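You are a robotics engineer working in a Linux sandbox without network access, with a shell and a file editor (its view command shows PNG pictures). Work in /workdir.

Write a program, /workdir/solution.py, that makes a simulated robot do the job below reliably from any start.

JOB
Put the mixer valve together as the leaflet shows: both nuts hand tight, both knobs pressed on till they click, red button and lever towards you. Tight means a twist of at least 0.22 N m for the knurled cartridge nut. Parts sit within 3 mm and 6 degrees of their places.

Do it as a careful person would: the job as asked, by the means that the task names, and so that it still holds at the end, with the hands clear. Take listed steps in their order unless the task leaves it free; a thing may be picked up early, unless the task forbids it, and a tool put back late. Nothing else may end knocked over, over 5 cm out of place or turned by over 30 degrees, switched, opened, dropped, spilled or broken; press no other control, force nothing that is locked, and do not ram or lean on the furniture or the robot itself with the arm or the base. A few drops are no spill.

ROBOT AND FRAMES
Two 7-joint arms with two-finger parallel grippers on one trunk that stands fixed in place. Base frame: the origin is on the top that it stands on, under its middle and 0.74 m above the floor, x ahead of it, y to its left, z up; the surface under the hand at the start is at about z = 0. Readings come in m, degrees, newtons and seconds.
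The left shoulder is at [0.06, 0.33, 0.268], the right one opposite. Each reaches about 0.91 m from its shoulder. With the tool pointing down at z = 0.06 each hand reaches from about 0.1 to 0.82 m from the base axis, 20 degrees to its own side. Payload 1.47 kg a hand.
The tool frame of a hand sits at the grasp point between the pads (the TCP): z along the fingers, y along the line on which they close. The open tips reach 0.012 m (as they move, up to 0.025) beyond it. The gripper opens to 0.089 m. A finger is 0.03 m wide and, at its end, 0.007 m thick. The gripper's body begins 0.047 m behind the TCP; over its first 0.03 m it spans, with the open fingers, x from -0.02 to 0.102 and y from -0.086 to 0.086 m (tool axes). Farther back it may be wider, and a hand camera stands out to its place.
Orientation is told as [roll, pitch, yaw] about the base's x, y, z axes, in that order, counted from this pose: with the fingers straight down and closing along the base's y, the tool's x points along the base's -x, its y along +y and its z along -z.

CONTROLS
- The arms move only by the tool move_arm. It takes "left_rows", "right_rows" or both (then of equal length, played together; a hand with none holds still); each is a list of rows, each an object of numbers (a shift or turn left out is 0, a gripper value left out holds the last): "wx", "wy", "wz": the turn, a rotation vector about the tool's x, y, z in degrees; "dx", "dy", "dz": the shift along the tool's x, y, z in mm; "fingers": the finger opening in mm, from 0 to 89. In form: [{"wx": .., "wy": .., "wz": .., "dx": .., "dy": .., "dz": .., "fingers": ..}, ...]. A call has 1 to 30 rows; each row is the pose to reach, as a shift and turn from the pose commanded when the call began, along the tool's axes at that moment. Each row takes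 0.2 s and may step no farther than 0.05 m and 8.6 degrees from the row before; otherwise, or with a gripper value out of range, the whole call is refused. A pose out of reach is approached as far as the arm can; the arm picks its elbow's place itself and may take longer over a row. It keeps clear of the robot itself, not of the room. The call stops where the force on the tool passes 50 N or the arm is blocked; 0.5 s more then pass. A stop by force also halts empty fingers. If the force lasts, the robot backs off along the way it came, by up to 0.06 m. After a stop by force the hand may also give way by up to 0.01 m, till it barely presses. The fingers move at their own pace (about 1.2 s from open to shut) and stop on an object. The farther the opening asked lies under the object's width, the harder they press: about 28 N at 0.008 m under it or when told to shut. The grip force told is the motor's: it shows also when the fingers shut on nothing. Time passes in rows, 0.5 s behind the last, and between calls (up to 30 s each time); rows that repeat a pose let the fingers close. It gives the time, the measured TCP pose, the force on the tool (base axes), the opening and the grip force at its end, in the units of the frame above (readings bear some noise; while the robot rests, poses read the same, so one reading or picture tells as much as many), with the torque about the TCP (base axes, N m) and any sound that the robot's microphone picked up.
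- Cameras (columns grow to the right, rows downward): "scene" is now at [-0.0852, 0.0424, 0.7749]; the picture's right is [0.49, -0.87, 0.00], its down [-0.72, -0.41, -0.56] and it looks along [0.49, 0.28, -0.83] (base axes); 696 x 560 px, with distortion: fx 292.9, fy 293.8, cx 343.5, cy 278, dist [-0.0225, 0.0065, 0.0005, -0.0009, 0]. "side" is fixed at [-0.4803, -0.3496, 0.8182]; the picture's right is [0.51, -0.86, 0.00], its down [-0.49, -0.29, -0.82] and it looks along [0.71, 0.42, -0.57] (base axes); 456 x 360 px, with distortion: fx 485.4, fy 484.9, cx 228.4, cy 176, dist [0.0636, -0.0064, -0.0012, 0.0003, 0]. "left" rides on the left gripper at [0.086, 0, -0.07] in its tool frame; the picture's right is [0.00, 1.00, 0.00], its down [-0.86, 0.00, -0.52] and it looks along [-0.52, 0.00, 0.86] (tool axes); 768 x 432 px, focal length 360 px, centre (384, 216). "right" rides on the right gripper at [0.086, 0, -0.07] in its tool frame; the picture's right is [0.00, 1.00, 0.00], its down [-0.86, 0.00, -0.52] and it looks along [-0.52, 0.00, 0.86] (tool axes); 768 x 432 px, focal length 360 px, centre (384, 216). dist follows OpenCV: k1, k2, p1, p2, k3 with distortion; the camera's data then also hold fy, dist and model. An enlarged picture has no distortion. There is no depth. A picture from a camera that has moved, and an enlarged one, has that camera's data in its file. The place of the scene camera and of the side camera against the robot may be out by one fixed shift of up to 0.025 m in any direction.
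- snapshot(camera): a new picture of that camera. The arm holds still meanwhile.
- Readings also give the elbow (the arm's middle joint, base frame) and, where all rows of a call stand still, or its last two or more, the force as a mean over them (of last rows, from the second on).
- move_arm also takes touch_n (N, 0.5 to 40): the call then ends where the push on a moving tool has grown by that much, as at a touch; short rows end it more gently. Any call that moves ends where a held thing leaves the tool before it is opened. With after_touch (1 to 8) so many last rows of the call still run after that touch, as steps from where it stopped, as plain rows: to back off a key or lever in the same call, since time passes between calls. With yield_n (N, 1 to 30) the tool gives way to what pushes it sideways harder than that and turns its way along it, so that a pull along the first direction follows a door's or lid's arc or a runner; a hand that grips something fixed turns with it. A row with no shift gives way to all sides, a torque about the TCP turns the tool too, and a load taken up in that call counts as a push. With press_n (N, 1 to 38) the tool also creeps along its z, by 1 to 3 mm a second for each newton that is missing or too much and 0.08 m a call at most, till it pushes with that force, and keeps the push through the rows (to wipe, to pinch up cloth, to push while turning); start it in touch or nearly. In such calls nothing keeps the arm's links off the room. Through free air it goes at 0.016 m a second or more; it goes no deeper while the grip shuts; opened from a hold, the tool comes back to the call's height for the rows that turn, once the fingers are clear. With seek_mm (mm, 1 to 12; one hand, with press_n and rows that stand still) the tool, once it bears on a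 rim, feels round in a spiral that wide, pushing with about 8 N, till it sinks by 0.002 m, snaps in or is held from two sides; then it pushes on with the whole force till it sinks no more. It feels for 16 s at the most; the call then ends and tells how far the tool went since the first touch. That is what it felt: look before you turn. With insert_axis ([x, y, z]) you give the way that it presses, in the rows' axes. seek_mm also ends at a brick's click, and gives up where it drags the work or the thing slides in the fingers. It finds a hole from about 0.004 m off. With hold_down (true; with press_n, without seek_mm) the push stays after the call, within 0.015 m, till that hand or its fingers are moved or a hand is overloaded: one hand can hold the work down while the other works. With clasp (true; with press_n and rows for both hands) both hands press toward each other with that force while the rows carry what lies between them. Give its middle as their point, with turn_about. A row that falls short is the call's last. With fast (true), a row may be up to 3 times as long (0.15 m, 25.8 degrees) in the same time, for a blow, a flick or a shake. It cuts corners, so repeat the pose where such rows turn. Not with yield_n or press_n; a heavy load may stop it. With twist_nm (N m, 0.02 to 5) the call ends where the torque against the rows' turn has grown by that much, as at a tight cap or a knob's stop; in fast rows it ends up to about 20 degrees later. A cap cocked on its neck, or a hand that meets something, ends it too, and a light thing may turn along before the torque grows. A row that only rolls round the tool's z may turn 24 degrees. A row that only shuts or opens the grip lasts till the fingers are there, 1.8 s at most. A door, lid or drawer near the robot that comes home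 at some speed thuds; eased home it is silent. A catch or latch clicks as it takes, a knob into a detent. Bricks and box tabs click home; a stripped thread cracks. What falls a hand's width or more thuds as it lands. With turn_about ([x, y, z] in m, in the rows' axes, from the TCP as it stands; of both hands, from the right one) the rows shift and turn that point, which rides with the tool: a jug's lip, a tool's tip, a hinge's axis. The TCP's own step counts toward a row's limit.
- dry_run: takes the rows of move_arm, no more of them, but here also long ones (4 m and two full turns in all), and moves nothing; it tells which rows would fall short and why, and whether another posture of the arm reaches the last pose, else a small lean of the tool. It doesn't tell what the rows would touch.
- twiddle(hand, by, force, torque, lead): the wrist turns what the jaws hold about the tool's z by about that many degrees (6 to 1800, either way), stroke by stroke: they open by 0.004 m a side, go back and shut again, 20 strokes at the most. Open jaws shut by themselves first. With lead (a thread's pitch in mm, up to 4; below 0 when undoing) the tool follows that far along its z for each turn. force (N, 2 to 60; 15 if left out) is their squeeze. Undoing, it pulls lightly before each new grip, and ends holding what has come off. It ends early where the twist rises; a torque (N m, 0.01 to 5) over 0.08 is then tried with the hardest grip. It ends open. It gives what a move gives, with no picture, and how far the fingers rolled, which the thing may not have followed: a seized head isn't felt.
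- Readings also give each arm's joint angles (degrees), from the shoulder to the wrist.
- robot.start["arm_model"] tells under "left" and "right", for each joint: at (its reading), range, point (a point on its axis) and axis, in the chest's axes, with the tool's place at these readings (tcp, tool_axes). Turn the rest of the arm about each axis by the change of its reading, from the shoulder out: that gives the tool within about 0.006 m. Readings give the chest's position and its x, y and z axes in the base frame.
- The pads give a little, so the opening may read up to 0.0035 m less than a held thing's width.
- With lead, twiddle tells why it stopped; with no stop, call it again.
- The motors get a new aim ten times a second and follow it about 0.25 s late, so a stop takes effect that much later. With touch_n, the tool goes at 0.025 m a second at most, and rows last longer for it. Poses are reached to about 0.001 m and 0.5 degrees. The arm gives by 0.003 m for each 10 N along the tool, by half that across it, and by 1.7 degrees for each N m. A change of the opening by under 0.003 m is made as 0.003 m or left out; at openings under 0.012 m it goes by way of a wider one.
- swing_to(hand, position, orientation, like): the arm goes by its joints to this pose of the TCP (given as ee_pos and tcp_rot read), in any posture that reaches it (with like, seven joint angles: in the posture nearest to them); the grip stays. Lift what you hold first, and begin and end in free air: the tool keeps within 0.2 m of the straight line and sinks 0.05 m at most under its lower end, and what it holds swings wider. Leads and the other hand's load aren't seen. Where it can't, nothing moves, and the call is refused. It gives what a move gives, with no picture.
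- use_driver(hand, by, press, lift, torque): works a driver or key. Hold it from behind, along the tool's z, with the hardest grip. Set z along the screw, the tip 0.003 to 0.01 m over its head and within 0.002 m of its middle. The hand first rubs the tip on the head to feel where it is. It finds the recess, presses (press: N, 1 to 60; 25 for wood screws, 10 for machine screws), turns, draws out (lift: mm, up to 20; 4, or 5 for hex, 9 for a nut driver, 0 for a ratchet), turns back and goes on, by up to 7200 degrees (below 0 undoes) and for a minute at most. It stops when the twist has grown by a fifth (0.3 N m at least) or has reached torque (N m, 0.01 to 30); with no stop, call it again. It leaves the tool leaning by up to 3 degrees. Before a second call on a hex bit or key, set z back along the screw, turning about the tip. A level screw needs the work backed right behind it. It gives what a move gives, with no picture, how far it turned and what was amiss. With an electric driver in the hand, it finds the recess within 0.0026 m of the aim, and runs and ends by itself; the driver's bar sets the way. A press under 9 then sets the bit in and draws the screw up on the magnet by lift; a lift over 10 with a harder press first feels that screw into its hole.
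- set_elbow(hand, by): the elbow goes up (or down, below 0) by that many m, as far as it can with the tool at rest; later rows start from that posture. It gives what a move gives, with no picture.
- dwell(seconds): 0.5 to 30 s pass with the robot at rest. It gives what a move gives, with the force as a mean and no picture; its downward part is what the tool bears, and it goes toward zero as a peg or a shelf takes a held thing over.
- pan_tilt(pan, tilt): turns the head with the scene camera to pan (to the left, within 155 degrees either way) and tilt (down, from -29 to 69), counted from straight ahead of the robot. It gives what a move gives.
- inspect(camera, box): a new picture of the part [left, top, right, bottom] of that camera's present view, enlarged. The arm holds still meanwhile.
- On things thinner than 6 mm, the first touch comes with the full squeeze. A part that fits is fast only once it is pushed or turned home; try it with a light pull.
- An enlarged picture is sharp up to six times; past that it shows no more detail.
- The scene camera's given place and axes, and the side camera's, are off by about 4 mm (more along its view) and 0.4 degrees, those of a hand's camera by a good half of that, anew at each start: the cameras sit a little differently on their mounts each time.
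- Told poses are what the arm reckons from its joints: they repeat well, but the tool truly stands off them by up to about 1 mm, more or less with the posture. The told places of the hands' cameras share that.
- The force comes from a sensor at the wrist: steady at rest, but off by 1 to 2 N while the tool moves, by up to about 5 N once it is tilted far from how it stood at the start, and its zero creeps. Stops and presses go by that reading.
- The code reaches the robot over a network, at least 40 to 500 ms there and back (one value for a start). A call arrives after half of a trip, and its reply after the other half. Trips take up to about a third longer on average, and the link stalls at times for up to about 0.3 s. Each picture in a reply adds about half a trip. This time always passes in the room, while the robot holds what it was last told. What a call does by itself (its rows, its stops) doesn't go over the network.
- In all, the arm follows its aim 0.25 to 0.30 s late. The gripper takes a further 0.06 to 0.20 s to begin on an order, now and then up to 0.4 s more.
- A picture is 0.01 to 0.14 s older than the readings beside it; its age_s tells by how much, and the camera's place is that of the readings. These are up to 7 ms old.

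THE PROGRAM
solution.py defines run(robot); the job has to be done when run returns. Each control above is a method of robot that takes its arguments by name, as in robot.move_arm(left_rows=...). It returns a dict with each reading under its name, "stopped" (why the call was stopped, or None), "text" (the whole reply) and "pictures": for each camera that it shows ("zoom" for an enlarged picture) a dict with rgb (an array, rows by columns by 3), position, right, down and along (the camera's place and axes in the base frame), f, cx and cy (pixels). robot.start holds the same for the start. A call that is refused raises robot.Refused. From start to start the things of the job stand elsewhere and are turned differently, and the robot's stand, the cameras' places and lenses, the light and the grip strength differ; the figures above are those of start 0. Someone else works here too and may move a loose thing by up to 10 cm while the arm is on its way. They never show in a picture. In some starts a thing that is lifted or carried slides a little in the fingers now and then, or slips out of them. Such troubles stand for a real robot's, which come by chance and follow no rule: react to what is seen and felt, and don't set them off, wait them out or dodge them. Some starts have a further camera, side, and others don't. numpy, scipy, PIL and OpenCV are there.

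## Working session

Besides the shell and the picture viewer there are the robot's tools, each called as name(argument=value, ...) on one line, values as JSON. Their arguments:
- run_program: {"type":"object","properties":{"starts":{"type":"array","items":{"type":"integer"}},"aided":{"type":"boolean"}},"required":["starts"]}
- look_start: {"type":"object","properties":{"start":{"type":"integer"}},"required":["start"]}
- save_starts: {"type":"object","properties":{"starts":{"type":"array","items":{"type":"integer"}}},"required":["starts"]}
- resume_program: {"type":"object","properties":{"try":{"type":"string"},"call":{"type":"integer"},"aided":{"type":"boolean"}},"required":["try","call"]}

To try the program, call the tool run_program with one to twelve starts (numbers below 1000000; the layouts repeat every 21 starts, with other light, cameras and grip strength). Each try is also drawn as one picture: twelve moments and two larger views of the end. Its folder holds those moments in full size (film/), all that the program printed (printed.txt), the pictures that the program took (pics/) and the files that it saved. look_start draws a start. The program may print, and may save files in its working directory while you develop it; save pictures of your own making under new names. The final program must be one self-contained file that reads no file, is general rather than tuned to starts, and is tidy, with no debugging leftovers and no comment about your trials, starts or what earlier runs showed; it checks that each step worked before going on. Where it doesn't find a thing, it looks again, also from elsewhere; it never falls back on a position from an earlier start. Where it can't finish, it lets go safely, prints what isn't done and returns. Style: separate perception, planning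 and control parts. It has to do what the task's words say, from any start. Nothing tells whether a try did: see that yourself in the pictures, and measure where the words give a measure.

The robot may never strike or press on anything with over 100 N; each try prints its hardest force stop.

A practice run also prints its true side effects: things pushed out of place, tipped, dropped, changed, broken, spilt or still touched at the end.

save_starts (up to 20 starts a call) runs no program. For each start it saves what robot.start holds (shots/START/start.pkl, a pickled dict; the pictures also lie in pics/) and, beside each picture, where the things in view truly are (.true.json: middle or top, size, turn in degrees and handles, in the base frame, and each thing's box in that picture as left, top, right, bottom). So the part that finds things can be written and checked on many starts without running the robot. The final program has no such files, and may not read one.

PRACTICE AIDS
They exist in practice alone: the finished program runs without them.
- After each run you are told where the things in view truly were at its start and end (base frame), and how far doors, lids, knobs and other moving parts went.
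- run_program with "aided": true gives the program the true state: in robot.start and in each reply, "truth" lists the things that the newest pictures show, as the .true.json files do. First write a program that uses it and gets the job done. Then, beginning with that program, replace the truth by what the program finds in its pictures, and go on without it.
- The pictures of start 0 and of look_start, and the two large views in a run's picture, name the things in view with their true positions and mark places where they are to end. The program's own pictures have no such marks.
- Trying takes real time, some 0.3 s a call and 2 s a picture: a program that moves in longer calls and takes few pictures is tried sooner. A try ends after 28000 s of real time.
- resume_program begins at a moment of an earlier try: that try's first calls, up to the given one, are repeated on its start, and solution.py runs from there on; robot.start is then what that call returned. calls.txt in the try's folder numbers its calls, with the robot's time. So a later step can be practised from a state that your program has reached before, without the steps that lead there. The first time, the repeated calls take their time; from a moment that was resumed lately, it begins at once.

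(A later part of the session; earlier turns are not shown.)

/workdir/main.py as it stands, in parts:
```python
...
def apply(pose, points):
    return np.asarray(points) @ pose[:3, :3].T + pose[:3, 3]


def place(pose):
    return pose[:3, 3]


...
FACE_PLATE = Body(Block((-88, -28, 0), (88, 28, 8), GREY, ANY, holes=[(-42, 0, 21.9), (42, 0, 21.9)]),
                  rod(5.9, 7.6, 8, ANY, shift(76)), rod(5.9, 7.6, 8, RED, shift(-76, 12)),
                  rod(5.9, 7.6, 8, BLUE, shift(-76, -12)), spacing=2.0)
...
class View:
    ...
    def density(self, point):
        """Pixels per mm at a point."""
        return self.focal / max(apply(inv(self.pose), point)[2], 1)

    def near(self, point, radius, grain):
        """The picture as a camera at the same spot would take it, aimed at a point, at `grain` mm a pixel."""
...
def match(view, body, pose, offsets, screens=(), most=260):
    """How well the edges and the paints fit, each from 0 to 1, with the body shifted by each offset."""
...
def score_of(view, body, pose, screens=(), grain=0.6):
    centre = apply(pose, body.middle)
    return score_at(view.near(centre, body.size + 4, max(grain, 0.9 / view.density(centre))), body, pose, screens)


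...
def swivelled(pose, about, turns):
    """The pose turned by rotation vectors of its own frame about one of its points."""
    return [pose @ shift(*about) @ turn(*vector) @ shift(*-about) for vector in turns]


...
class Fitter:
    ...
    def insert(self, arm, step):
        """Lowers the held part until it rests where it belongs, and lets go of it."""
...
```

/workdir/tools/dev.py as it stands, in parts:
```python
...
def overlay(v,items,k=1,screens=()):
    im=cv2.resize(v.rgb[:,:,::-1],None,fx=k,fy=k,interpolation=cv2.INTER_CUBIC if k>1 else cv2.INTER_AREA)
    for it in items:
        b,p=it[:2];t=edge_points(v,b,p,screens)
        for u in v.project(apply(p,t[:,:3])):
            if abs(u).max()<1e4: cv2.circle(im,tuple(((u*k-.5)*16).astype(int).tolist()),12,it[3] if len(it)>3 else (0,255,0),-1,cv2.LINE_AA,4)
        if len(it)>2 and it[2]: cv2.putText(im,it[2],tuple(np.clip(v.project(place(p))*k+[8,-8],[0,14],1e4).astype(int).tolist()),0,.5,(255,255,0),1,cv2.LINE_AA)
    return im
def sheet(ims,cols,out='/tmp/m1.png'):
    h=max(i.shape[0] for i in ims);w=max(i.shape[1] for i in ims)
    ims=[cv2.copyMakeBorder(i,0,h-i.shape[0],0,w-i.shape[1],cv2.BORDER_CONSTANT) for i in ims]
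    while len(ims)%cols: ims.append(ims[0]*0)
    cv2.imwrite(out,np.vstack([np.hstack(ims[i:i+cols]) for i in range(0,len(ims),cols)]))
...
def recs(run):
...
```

View /tmp/m1.png

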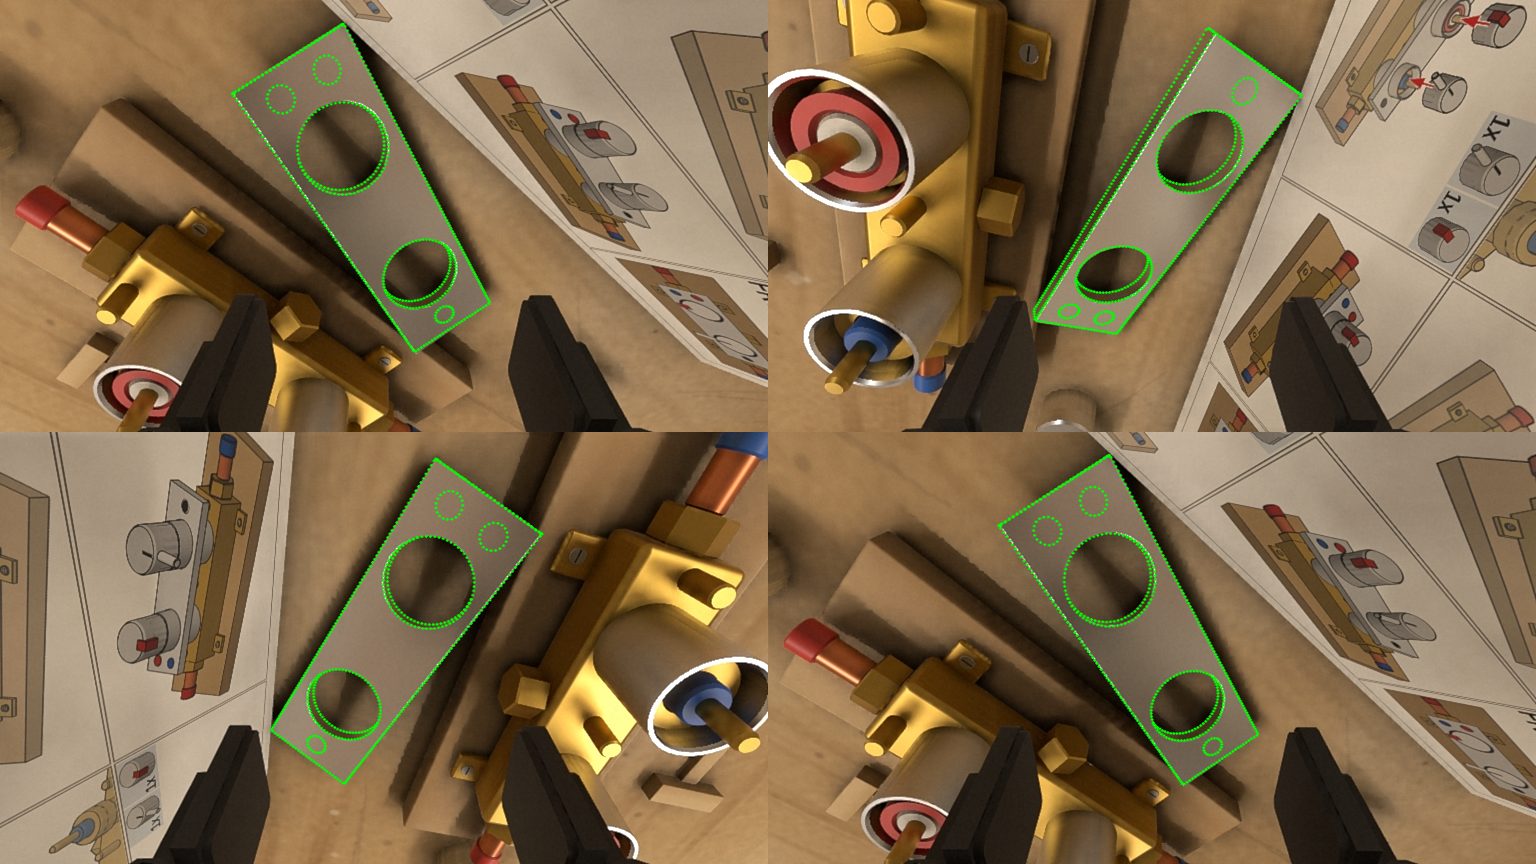

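```bash
cd /workdir && cat src/f_world.py; cat tools/x_drop.py; cat tools/sim.py | head -40
```

```text
# =============================================================================
# Planning: what stands in the way
# =============================================================================

AMPLE = 50.0  # wider gaps count as this wide
BULKY = 20.0  # balls wider than this fill the arm and the gripper's body, and only roughly


class World:
    """What is known of the bench, and the arms that work on it."""

    def __init__(self, arms, valve, leaflet, wall):
        self.arms, self.valve, self.leaflet, self.wall = arms, valve, leaflet, wall
        self.loose, self.mounted = [], []

    def other(self, arm):
        return next(a for a in self.arms if a is not arm)

    def trunk(self):
        return [(STAND, shift()), (POLE, POLE_POSE)] + [(ARM_FOOT, shift(*arm.kin.base)) for arm in self.arms]

    def fixtures(self):
        return [(VALVE, self.valve), (EASEL, self.leaflet), (WALL, self.wall)] + self.trunk()

    def fingers(self):
        return [(fingers_body(round(arm.opening)), arm.pose) for arm in self.arms]

    def screens(self, valve=None):
        """The fingers, the valve and what is mounted on it, perhaps at another reckoning of its pose."""
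        valve = self.valve if valve is None else valve
        mounted = [(part.kind.body, valve @ inv(self.valve) @ part.pose) for part in self.mounted]
        return self.fingers() + [(VALVE, valve)] + mounted

    def things(self, without=()):
        parts = [part.shape for part in self.loose + self.mounted if part not in without]
        return self.fixtures() + [(PLATE_REST, self.valve)] + parts

    def clearance(self, arm, without=(), other_balls=None):
        """A function that tells how far each stack of the arm's balls keeps from everything else."""
        things = self.things(without) + [(STAND_GUARD, shift()), (OWN_GUARD, shift(*arm.kin.base)),
                                         (OTHER_GUARD, shift(*self.other(arm).kin.base))]
        others = self.other(arm).balls() if other_balls is None else other_balls

        def gaps(balls):
            own = ball_gaps(balls[:, WRIST_BALLS], balls[:, SHOULDER_BALLS]) + 12
            moving = balls[:, 2:]
            flat = moving.reshape(-1, 4)
            to_other = (cdist(flat[:, :3], others[:, :3]) - others[:, 3]).min(1) - flat[:, 3]
            return np.minimum(np.minimum(room_round(flat, things), to_other).reshape(moving.shape[:2]).min(1), own)

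        return gaps

    def visible(self, eye, points, balls=None):
        """Which points neither the valve, its surroundings nor an arm (given as balls) hides from the eye."""
        things = self.fixtures() + [part.shape for part in self.mounted]
        if balls is None:
            return unhidden(eye, points, things + self.fingers(), np.vstack([arm.balls() for arm in self.arms]))
        return unhidden(eye, points, things, balls)

    def bare(self, eye, points, parts):
        """Which points have no grey thing behind them: leaflet, robot, wall or one of some parts."""
        ground = eye + (points - eye) * (eye[2] - 1) / np.maximum(eye[2] - points[..., 2:], 1)
        things = self.fixtures()[1:] + self.fingers() + [part.shape for part in parts]
        return unhidden(eye, ground, things, np.vstack([arm.balls() for arm in self.arms]))


def unhidden(eye, points, things, balls):
    flat = points.reshape(-1, 3)
    seen = ~behind_balls(eye, flat, balls)
    for body, pose in things:
        back = inv(pose)
        seen[seen] = ~body.blocks(apply(back, flat[seen]), apply(back, eye))
    return seen.reshape(points.shape[:-1])


def room_round(balls, things, most=AMPLE):
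    """The gap between each ball and the nearest thing."""
    gap = np.full(len(balls), float(most))
    for body, pose in things:
        near = np.flatnonzero(norm(balls[:, :3] - apply(pose, body.middle), axis=1) - body.size - balls[:, 3] < gap)
        local = apply(inv(pose), balls[near, :3])
        close = box_distance(local, body.low, body.high) - balls[near, 3] < gap[near]
        if close.any():
            near = near[close]
            gap[near] = np.minimum(gap[near], body.distance(local[close]) - balls[near, 3])
    return gap


def ball_gaps(ones, others):
    """The least gap between two sets of balls, stack by stack."""
    distance = norm(ones[..., :, None, :3] - others[..., None, :, :3], axis=-1)
    return (distance - ones[..., :, None, 3] - others[..., None, :, 3]).min((-1, -2))


def swollen(balls, margin):
    return balls + [0, 0, 0, 1] * (balls[..., 3:] > BULKY) * margin


def lowest(balls):
    return (balls[..., 2] - balls[..., 3]).min(-1)


def behind_balls(eye, points, balls):
    ways = (points - eye) / norm(points - eye, axis=1)[:, None]
    centres = balls[:, :3] - eye
    tangent = (centres ** 2).sum(1) - balls[:, 3] ** 2
    return (ways @ centres[tangent > 0].T > np.sqrt(tangent[tangent > 0])).any(1)


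# =============================================================================
# Planning: routes through free air
# =============================================================================

PLAIN = (0, 0, 0, 130, 0, 45, 0)
DRAWN_IN = ((170, 420), (260, 400), (200, 630))  # radius and height of the tool
STRETCHED = ((300, 220), (420, 220), (430, 420), (600, 280))
CARRY_FLOOR = 60.0  # routes stay above parts that may not have been seen


def stations(kin, rings, wrists):
    """Postures with the tool upright, all round the base, at the given (radius, height) and wrist angles."""
    poses = np.array([upright_tool(kin.base + [radius, 0, height], 180) for radius, height in rings])
    ahead = kin.solve(poses, kin.seeds(poses, PLAIN))
    return np.array([[shoulder, *angles[1:6], wrist] for angles in ahead[kin.slack(ahead) > 3]
                     for shoulder in range(-165, 166, 15) for wrist in wrists])


def raised(kin, angles):
    """Postures with the tool straight above where it is."""
    poses = np.array([shift(z=rise) for rise in (70, 150, 250)]) @ kin.poses(angles)
    found = kin.solve(poses, [angles] * 3)
    return found[kin.slack(found) > 3]


def between(one, other):
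    return np.linspace(one, other, 3 + int(norm((other - one) * JOINT_COSTS) / 2.2))


def plan_route(world, arm, goal, margin, other_balls=None):
    """Postures from the arm's present one to the goal, or None. The margin may shrink toward both ends."""
    kin, tool, gaps = arm.kin, arm.tool_balls(), world.clearance(arm, other_balls=other_balls)

    def room(angles):
        balls = kin.balls(angles, tool)
        return np.minimum(gaps(balls), lowest(balls) - CARRY_FLOOR)

    ends = np.array([arm.angles, goal])
    end_room = room(ends) - 2

    def free(angles):
        away = cdist(angles * JOINT_COSTS, ends * JOINT_COSTS)
        needed = np.minimum((end_room + 0.5 * np.maximum(away - 4, 0)).min(1), margin)
        return (room(angles) >= needed) & ~(arm.shuns(angles) & (away[:, 0] > 24))

    if free(between(*ends)).all():
        return ends
    nodes = np.vstack([raised(kin, ends[0]), raised(kin, ends[1]), stations(kin, DRAWN_IN + STRETCHED, ends[:, 6])])
    nodes = np.vstack([ends, nodes[free(nodes)]])
    lengths = cdist(nodes * JOINT_COSTS, nodes * JOINT_COSTS)
    lengths = lengths + 25 + lengths ** 2 / 600
    checked = set()
    for _ in range(200):
        total, before = dijkstra(lengths, indices=1, return_predecessors=True)
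        if np.isinf(total[0]):
            break
        path = [0]
        while path[-1] != 1:
            path.append(before[path[-1]])
        for edge in set(zip(path, path[1:])) - checked:
            if free(between(*nodes[list(edge)])).all():
                checked.add(edge)
            else:
                lengths[edge] = lengths[edge[::-1]] = np.inf
        if checked.issuperset(zip(path, path[1:])):
            return nodes[path]
    return None


def swings(kin, one, other):
    """The stops on a way between two postures, so that the tool never strays far from a straight line."""
    tools = kin.poses(np.linspace(one, other, 9))[:, :3, 3]
    astray = norm(tools - np.linspace(tools[0], tools[-1], 9), axis=1).max()
    if astray < 120 and tools[:, 2].min() > tools[[0, -1], 2].min() - 25:
        return [other]
    return swings(kin, one, (one + other) / 2) + swings(kin, (one + other) / 2, other)


def rests(world, arm, merit):
    """The arm's present posture and its drawn-in ones, best first; `merit` judges stacks of its balls."""
    angles = stations(arm.kin, DRAWN_IN, [arm.angles[6]])
    clear = world.clearance(arm)(arm.kin.balls(angles, arm.tool_balls())) > 25
    angles = np.vstack([arm.angles, angles[clear]])
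    ways = norm((angles - arm.angles) * JOINT_COSTS, axis=1)
    return angles[np.argsort(0.1 * ways + 10 * (ways > 0) - merit(arm.kin.balls(angles, arm.tool_balls())))]


def plan_travel(world, approach):
    """A route for the other arm to step aside, and one for this arm to the top of an approach; or None."""
    arm, other = approach.arm, world.other(approach.arm)
    work, way = (arm.kin.balls(angles, arm.tool_balls()).reshape(-1, 4) for angles in (
        [approach.angles, approach.low_angles], np.linspace(arm.angles, approach.angles, 8)))

    def merit(balls):
        room = ball_gaps(balls, work)
        return 2 * np.minimum(room, 45) + 0.5 * np.clip(room, 0, 100) + 0.4 * np.clip(ball_gaps(balls, way), -40, 60)

    choices = []
    for rest in rests(world, other, merit):
        if len(choices) < 5 and all(abs(rest - chosen).max() > 35 for chosen in choices):
            choices.append(rest)
    for margin, rest in itertools.product((25, 10), choices):
        balls = other.kin.balls(rest, other.tool_balls())[0]
        route = plan_route(world, arm, approach.angles, margin, balls) if ball_gaps(balls, work) > 6 else None
        aside = plan_route(world, other, rest, margin) if route is not None else None
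        if aside is not None:
            return aside, route
    return None


def column(arm):
    """The balls of an arm that can't be moved out of the way."""
    return np.array([[*arm.kin.base[:2], height, 58] for height in range(200, 560, 60)])
def EXTRA(M,L,state,keep):
    import numpy as np
    NAMES={'white':M.WHITE,'blue':M.FLOW,'nut':M.NUTS,'ring':M.RING,'sleeve':M.SLEEVES,'plate':M.PLATE,'temperature':M.KNOB,'lever':M.LEVER}
    def run(robot):
        lk=M.Lookout(robot);lk.prepare();F=M.Fitter(lk);W=lk.world
        rng=np.random.default_rng(int(abs(robot.start['left_ee_pos'][0])*1e5)+int(robot.start['pictures']['scene']['f']*10))
        order=[M.WHITE,M.NUTS,M.KNOB,M.SLEEVES,M.FLOW,M.LEVER,M.RING,M.PLATE]
        fallen=[]
        def view_from(p,h,tol):
            c=[]
            for arm in W.arms:
                poses=np.array([M.upright_tool([p[0],p[1],h],y)@M.shift(tol) for y in range(0,360,30)])
                c+=M.rate(W,arm,poses,poses,rng.uniform(0,10,len(poses)),[70])
            a=M.cheapest(c);lk.travel(a);return a.arm
        for kind in order:
            try:
                parts=[p for p in W.loose if p.kind is kind and all(M.norm(p.middle-f)>70 for f in fallen)]
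                if not parts: continue
                ap=F.take(parts[0],None)
                if not ap: continue
                arm=ap.arm
                tgt=M.apply(W.valve,[rng.uniform(-220,220),rng.uniform(-190,70),0])
                foot=rng.uniform(70,150) if M.norm(tgt-M.place(W.valve))>170 else rng.uniform(110,150)
                tl=rng.uniform(0,25)*(rng.random()<.6)
                poses=np.array([M.shift(tgt[0],tgt[1],foot)@M.turn(z=y)@M.turn(x=tl*.5,y=tl)@M.inv(arm.load.pose) for y in range(0,360,30)])
                lk.travel(M.cheapest(M.rate(W,arm,poses,poses,np.zeros(12),[70])))
                arm.load=None;v=rng.uniform(0,22);d=M.inv(arm.pose)[:3,:3]@(-W.valve[:3,1]*.7+W.valve[:3,0]*rng.uniform(-1,1))*v
                arm.play([dict(dx=d[0]*k,dy=d[1]*k,dz=d[2]*k,**({'fingers':min(89,kind.width+30)} if k>1 else {})) for k in range(1,6)])
                arm.grip(80);at=M.place(arm.pose)
                a2=view_from(at,250,30);v=a2.look();T=state.get('truth',[])
                T=T.get('things',T) if isinstance(T,dict) else T
                key=[k for k,x in NAMES.items() if x is kind][0]
                c=sorted([t for t in T if key in t['name']],key=lambda t:M.norm(np.array(t['centre'])*1000-at))
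                info=dict(kind=kind.name,at=at,truth=T,valve=W.valve,leaflet=W.leaflet,wall=W.wall,angles=[x.angles for x in W.arms],openings=[x.opening for x in W.arms],parts=[(p.kind.name,p.pose,p.score) for p in W.loose],mounted=[])
                keep('far',v,f=v.focal,**info)
                L('DROP',kind.name,'foot %.0f tilt %.0f'%(foot,tl),c[:1],'dist',c and M.norm((np.array(c[0]['centre'])*1000-at)[:2]))
                if c:
                    p=np.array(c[0]['centre'])*1000;fallen.append(p)
                    print(key,c[0]['tilt'],round(p[2]),round(M.norm((p-at)[:2])),end='; ')
                    a2=view_from(p,max(p[2],10)+115,0 if kind is not M.PLATE else 25);v=a2.look();T=state.get('truth',[]);T=T.get('things',T) if isinstance(T,dict) else T
                    info.update(truth=T,at=p,angles=[x.angles for x in W.arms],openings=[x.opening for x in W.arms])
                    keep('near',v,f=v.focal,**info)
                    v=a2.look(p,kind.body.size+12);keep('zoom',v,f=v.focal,**info)
                    W.loose.append(M.Part(M.SLEEVES if kind is M.PLATE else M.PLATE if 0 else kind,M.shift(p[0],p[1],max(p[2]-20,0)),0.01)) if 0 else None
                else: print(key,'unseen',end='; ')
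            except (M.Setback,M.GiveUp) as e:
                L('skip',repr(e))
                for a in W.arms: a.let_go(80)
    M.run=run
"""offline planning chain"""
import sys;sys.path.insert(0,'/workdir/tools')
from dev import *
VS=pickle.load(open('/workdir/valves.pkl','rb'))
NAMES={'white':WHITE,'blue':FLOW,'nut':NUTS,'ring':RING,'sleeve':SLEEVES,'plate':PLATE,'temperature':KNOB,'lever':LEVER}
def mkworld(n):
    rb=Fake(n);V={0:shift(395.3,140.9)@turn(z=-135),2:shift(395.3,140.9)@turn(z=-135)}.get(n,VS[n][0])
    V=shift(*place(V))@turn(z=45*round(yaw_of(V)/45))
    T=truth(n);L=[t for t in T if t['name']=='leaflet'][0]
    W=World([Arm(rb,'left'),Arm(rb,'right')],V,shift(L['centre'][0]*1000,L['centre'][1]*1000)@turn(z=L['yaw']),V@shift(y=400))
    for a in W.arms: a.valve=V
    for t in T:
        for k,kind in NAMES.items():
            if k in t['name']:
                R=turn(z=t['yaw']);c=np.array(t['centre'])*1000-apply(R,kind.body.middle)
                W.loose.append(Part(kind,shift(c[0],c[1],t['foot_top_z'][0]*1000 if t['tilt']==0 else 12)@R))
    return W
def go(W,g):
    t=time.time();r=plan_travel(W,g);dt=time.time()-t
    if r: o=W.other(g.arm);o.angles=r[0][-1];o.pose=o.kin.poses(o.angles)[0]
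    g.arm.angles=g.angles;g.arm.pose=g.high
    return ('NOROUTE' if r is None else '')+('(route %.0fs)'%dt if dt>3 else '')
def chain(W,p,seat,trace=None):
    s='';kind=p.kind
    for n in range(5):
        t=time.time();g=plan_grasp(W,p,seat);dt=time.time()-t
        if not g: return s+' NO GRASP',99
        a=g.arm;a.opening=g.width+SPARE
        s+=' [t%.0f %s r%.0f c%.0f w%.0f lean%.0f q3 %.0f q5 %.0f q6 %.0f %.1fs]'%(tilt_of(p.pose),a.hand[0],norm(place(g.low)[:2]-a.kin.base[:2]),g.cost,g.width,180-tilt_of(g.low),*g.low_angles[[2,4,5]],dt)+go(W,g)
        if trace is not None: trace.append((p,g))
        W.loose=[x for x in W.loose if x is not p];a.load=Part(kind,inv(g.low)@squared(p));a.span=a.opening=g.width
        pl=plan_placing(W,a,kind,a.load.pose,seat) if (not g.detours) else plan_set_down(W,a,[])
        if not pl: a.load=None;return s+' NOPLACE',99
        s+=go(W,pl);hold=a.load.pose;a.load=None
        if (not g.detours): return s,n
        p=settled(Part(kind,pl.low@hold));W.loose.append(p);s+=' ->lean%.0f'%(180-tilt_of(pl.low))
        if trace is not None: trace.append((p,pl))
    return s+' LOOP',99
if __name__=='__main__':
  for n in map(int,sys.argv[1:]):
```

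```bash
cd /workdir && cat src/e_kin.py; cat tools/build.py; grep -h "face plate slipped" runs/*/printed.txt | head -20; grep -l "face plate slipped" runs/*/printed.txt
```

```text
# =============================================================================
# Planning: the arms' kinematics and the room they take up
# =============================================================================

# Balls that fill the right arm with all joints at zero: link, centre from the base, radius.
LINK_BALLS = np.array([
    (1, 0, 0, 200, 50), (1, 0, 0, 265, 56), (1, 0, 45, 268, 54),
    (2, 0, 88, 268, 55), (2, 0, 85, 330, 52), (2, 0, 60, 385, 55), (2, 0, 15, 430, 54),
    (3, 0, 0, 490, 48), (3, 25, 0, 530, 50), (3, 52, 0, 561, 52),
    (4, 52, -40, 561, 48), (4, 52, -75, 561, 50), (4, 25, -78, 625, 50), (4, 0, -70, 680, 50),
    (4, -20, -30, 700, 50), (4, -25, 0, 725, 48),
    (5, -25, 0, 775, 44), (5, -25, -35, 820, 48), (5, -25, -65, 860, 44), (5, -25, -65, 903, 44),
    (6, -25, -10, 903, 44), (6, -65, 0, 900, 44), (6, -101, 0, 890, 46), (6, -101, 0, 930, 46),
    (6, -101, 0, 975, 44)], float)
SHOULDER_BALLS = slice(0, 6)
WRIST_BALLS = slice(19, None)  # with those of the hand, which follow
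JOINT_COSTS = np.array([1.0, 1.0, 0.8, 0.8, 0.5, 0.5, 0.3])


def hand_balls(opening):
    """Balls that fill the gripper, in the tool frame: centre and radius."""
    tip, pad = finger_reach(opening), opening / 2
    balls = [(0, 0, -132, 45), (0, 18, -98, 40), (0, -18, -98, 40), (0, 25, -70, 24), (0, -25, -70, 24),
             (0, 0, -70, 24), (-50, 0, -100, 32), (86, 0, -72, 26), (55, 0, -92, 16)]
    for side in (-1, 1):
        balls += [(x, side * (pad + 3.5), tip - back, 3.5) for x in (-11.5, 0, 11.5) for back in (3.5, 11)]
        balls += [(x, side * (pad + 6), tip - back, 6.5) for x in (-9, 9) for back in (21, 32)]
        balls += [(x, side * (pad + 12), tip - 46, 12) for x in (-5, 5)]
        balls += [(0, side * (pad + 22), tip - 64, 19), (0, side * (pad + 22), tip - 88, 20)]
    return np.array(balls, float)


def part_balls(part):
    """A row of balls round a part."""
    body = part.kind.body
    half = (body.high - body.low) / 2
    count = int(np.ceil(half.max() / np.median(half)))
    way = np.eye(3)[half.argmax()] * half.max()
    centres = apply(part.pose, np.linspace(body.middle - way, body.middle + way, 2 * count + 1)[1::2])
    return np.c_[centres, np.full(count, 1.2 * np.median(half))]


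def carried(poses, balls):
    """Balls at each of several poses."""
    centres = balls[:, :3] @ np.swapaxes(poses[..., :3, :3], -1, -2) + poses[..., None, :3, 3]
    return np.concatenate([centres, np.broadcast_to(balls[:, 3:], centres.shape[:-1] + (1,))], axis=-1)


class Kinematics:
    """One arm's joints. All methods work on stacks of joint angles or poses."""

    def __init__(self, start, hand):
        model = start["arm_model"][hand]
        chest = frame(*start["chest axes"], 1000 * np.array(start["chest position"]))
        self.side = 1 if hand == "right" else -1
        self.limits = np.array(model["range"], float)
        self.limits[3, 0] = 25  # a straighter elbow or wrist can't guide the tool
        self.limits[5] = 5, 150
        self.points, self.axes = np.zeros((2, 7, 3))
        unwound = chest
        for k, (point, axis, angle) in enumerate(zip(1000 * np.array(model["point"]), model["axis"], model["at"])):
            axis = np.array(axis) / norm(axis)
            self.points[k], self.axes[k] = apply(unwound, point), unwound[:3, :3] @ axis
            unwound = unwound @ shift(*point) @ turn(*(-angle * axis)) @ shift(*-point)
        self.tool = unwound @ frame(*model["tool_axes"], 1000 * np.array(model["tcp"]))
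        self.base = self.points[0] * [1, 1, 0]

    def links(self, angles):
        """How each link is moved from where it is with all joints at zero."""
        joints = np.zeros((len(angles), 7, 4, 4))
        turns = Rotation.from_rotvec((np.radians(angles)[..., None] * self.axes).reshape(-1, 3))
        joints[..., :3, :3] = turns.as_matrix().reshape(-1, 7, 3, 3)
        joints[..., :3, 3] = self.points - (joints[..., :3, :3] @ self.points[..., None])[..., 0]
        joints[..., 3, 3] = 1
        for k in range(1, 7):
            joints[:, k] = joints[:, k - 1] @ joints[:, k]
        return joints

    def poses(self, angles):
        return self.links(np.atleast_2d(angles))[:, 6] @ self.tool

    def balls(self, angles, tool):
        """The balls of the links, followed by those that ride with the tool."""
        links = self.links(np.atleast_2d(angles))
        centres = np.c_[LINK_BALLS[:, 1:4] * [1, self.side, 1] + self.base, np.ones(len(LINK_BALLS))]
        balls = (links[:, LINK_BALLS[:, 0].astype(int) - 1] @ centres[..., None])[..., 0]
        balls[..., 3] = LINK_BALLS[:, 4]
        return np.concatenate([balls, carried(links[:, 6] @ self.tool, tool)], axis=1)

    def slack(self, angles):
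        """How far the joints keep from their limits."""
        return np.minimum(angles - self.limits[:, 0], self.limits[:, 1] - angles).min(-1)

    def seeds(self, poses, posture):
        """A posture, turned toward each pose at the shoulder and at the wrist."""
        way = poses[:, :3, 3] - self.base
        own = place(self.poses(posture)[0]) - self.base
        angles = np.tile(np.array(posture, float), (len(poses), 1))
        angles[:, 0] = wrap(angles[:, 0] + self.side * (np.degrees(np.arctan2(way[:, 1], way[:, 0])) - heading(own)))
        tools = self.poses(angles)
        left = np.swapaxes(tools[:, :3, :3], 1, 2) @ poses[:, :3, :3]
        roll = np.degrees(np.arctan2(left[:, 1, 0] - left[:, 0, 1], left[:, 0, 0] + left[:, 1, 1]))
        angles[:, 6] = wrap(angles[:, 6] + roll * np.sign(self.axes[6] @ self.tool[:3, 2]))
        return angles

    def solve(self, poses, seeds):
        """Joint angles near the seeds for the poses, with the upper arm's twist kept; NaN where there are none."""
        angles = np.array(seeds, float)
        busy = np.arange(len(angles))
        for _ in range(20):
            if not len(busy):
                break
            links = self.links(angles[busy])
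            tools = links[:, 6] @ self.tool
            twist = Rotation.from_matrix(poses[busy, :3, :3] @ np.swapaxes(tools[:, :3, :3], 1, 2)).as_rotvec()
            miss = np.c_[poses[busy, :3, 3] - tools[:, :3, 3], 300 * twist]
            axes = (links[..., :3, :3] @ self.axes[..., None])[..., 0]
            points = (links[..., :3, :3] @ self.points[..., None])[..., 0] + links[..., :3, 3]
            rates = np.concatenate([np.cross(axes, tools[:, None, :3, 3] - points), 300 * axes], axis=2)
            rates[:, 2] = 0
            damped = np.swapaxes(rates, 1, 2) @ rates + 20 * np.eye(6)
            step = np.degrees(rates @ np.linalg.solve(damped, miss[..., None]))
            angles[busy] += step[..., 0] / np.maximum(1, abs(step).max(1) / 25)
            busy = busy[abs(miss).max(1) > 0.3]
        angles[busy] = np.nan
        return angles
import sys;sys.path.insert(0,'/workdir/tools')
import dev
extra=open(sys.argv[1]).read() if len(sys.argv)>1 else 'EXTRA=None\n'
open('/workdir/solution.py','w').write('SOURCE='+repr(dev.src)+'\n'+extra+open('/workdir/tools/wrap.py').read())
479 search; 528 search; 567 travel Slipped('the face plate slipped from the fingers')
runs/024_start119/printed.txt
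```

```bash
cd /workdir && cat > /tmp/p119.py <<'E'
import sys;sys.path.insert(0,'/workdir/tools')
from dev import *
R=recs('024_start119')
ims=[]
for i,r in enumerate(R):
    if r['tag']=='refind' and r['kind']=='face plate' and r['view'] is not None:
        v=r['view'];out=[]
        for pose in swivelled(r['pose'],FACE_PLATE.middle,[(0,0,0),(0,0,180),(180,0,0)]):
            c=apply(pose,FACE_PLATE.middle);close=v.near(c,FACE_PLATE.size+4,max(.6,.9/v.density(c)))
            out.append((match(close,FACE_PLATE,pose,np.zeros((1,3))).ravel().round(2).tolist(),round(score_of(v,FACE_PLATE,pose),2)))
        print(i,r['n'],place(r['pose']),out)
        if i in(72,76,82,111): ims.append(overlay(v,[(FACE_PLATE,r['pose'])]))
sheet(ims,2)
E
python3 /tmp/p119.py
```

```text
53 209 [206.29 173.69   7.19] [([0.91, 0.73], 0.83), ([0.82, 0.35], 0.54), ([0.93, 0.99], 0.97)]
62 248 [471.69  71.26   9.27] [([0.69, 0.35], 0.5), ([0.66, 0.25], 0.41), ([0.76, 0.99], 0.88)]
63 248 [471.85  71.28   9.67] [([0.7, 0.35], 0.5), ([0.71, 0.25], 0.43), ([0.78, 0.99], 0.89)]
72 274 [718.86 770.8    6.8 ] [([0.27, 0.11], 0.18), ([0.28, 0.14], 0.2), ([0.31, 0.16], 0.23)]
76 283 [737.77 776.47  20.15] [([0.81, 0.37], 0.55), ([0.78, 0.37], 0.54), ([0.8, 0.37], 0.55)]
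77 283 [746.41 767.46  20.63] [([0.78, 0.37], 0.54), ([0.75, 0.37], 0.53), ([0.74, 0.37], 0.53)]
82 294 [717.47 694.92  21.3 ] [([0.16, 0.61], 0.33), ([0.16, 0.27], 0.22), ([0.17, 0.6], 0.34)]
87 313 [472.82  71.18   9.47] [([0.75, 0.35], 0.52), ([0.76, 0.27], 0.46), ([0.83, 0.99], 0.92)]
88 313 [472.82  71.18   9.49] [([0.76, 0.27], 0.46), ([0.75, 0.35], 0.52), ([0.82, 0.99], 0.91)]
95 333 [471.99  71.83   9.67] [([0.77, 0.35], 0.53), ([0.74, 0.25], 0.44), ([0.82, 0.99], 0.91)]
96 333 [472.04  71.91   9.42] [([0.74, 0.25], 0.44), ([0.75, 0.35], 0.52), ([0.81, 0.99], 0.91)]
105 366 [471.71  71.65   9.7 ] [([0.72, 0.35], 0.51), ([0.72, 0.25], 0.43), ([0.78, 0.99], 0.89)]
106 366 [471.58  71.63   9.31] [([0.7, 0.35], 0.5), ([0.72, 0.25], 0.43), ([0.77, 0.99], 0.89)]
111 379 [475.   100.21  12.77] [([0.19, 0.2], 0.2), ([0.18, 0.18], 0.19), ([0.18, 0.39], 0.28)]
```

View /tmp/m1.png

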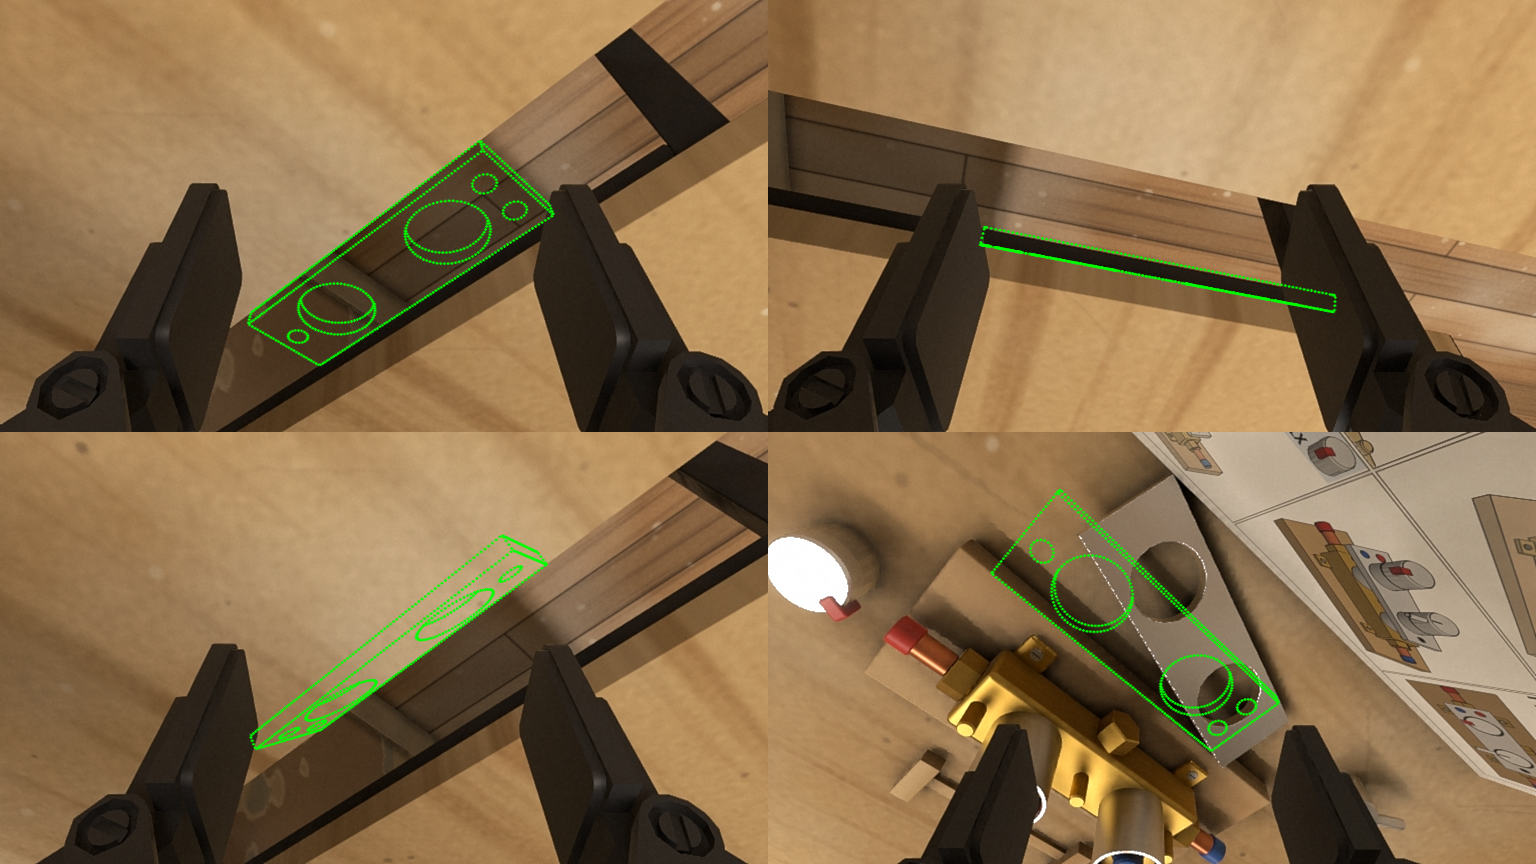

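```bash
cd /workdir && cat > /tmp/pstat.py <<'E'
import sys;sys.path.insert(0,'/workdir/tools')
from dev import *
out=[]
for run in sorted(glob.glob('/workdir/runs/0[12]*_start*')):
    if not os.path.exists(run+'/rec.pkl'): continue
    try: R=recs(os.path.basename(run))
    except Exception as e: continue
    for r in R:
        if r['tag']=='refind' and r['kind']=='face plate' and r['view'] is not None and r['score']>.5:
            s=[score_of(r['view'],FACE_PLATE,p) for p in swivelled(r['pose'],FACE_PLATE.middle,[(0,0,0),(0,0,180),(180,0,0)])]
            out.append((round(s[0]/s[2],2),round(s[1]/s[2],2),round(s[2],2),os.path.basename(run)))
for o in sorted(out)[:14]: print(o)
print(len(out),np.median([o[0] for o in out]),max(o[1] for o in out[:]))
E
time python3 /tmp/pstat.py
```

```text
(0.58, 0.48, 0.91, '024_start119')
(0.78, 0.49, 0.94, '020_start109')
(0.83, 0.5, 0.95, '019_start101')
(0.83, 0.5, 0.95, '019_start101')
(0.83, 0.56, 0.89, '018_start21')
(0.83, 0.56, 0.95, '019_start102')
(0.85, 0.56, 0.97, '024_start119')
(0.86, 0.56, 0.94, '021_start112')
(0.87, 0.56, 0.92, '024_start134')
(0.87, 0.57, 0.94, '019_start105')
(0.89, 0.54, 0.89, '015_start1')
(0.91, 0.54, 0.88, '015_start1')
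(0.91, 0.55, 0.88, '015_start1')
(0.91, 0.57, 0.96, '015_start1')
63 1.0 1.0
real	0m47.976s
user	0m39.645s
sys	0m2.177s
```

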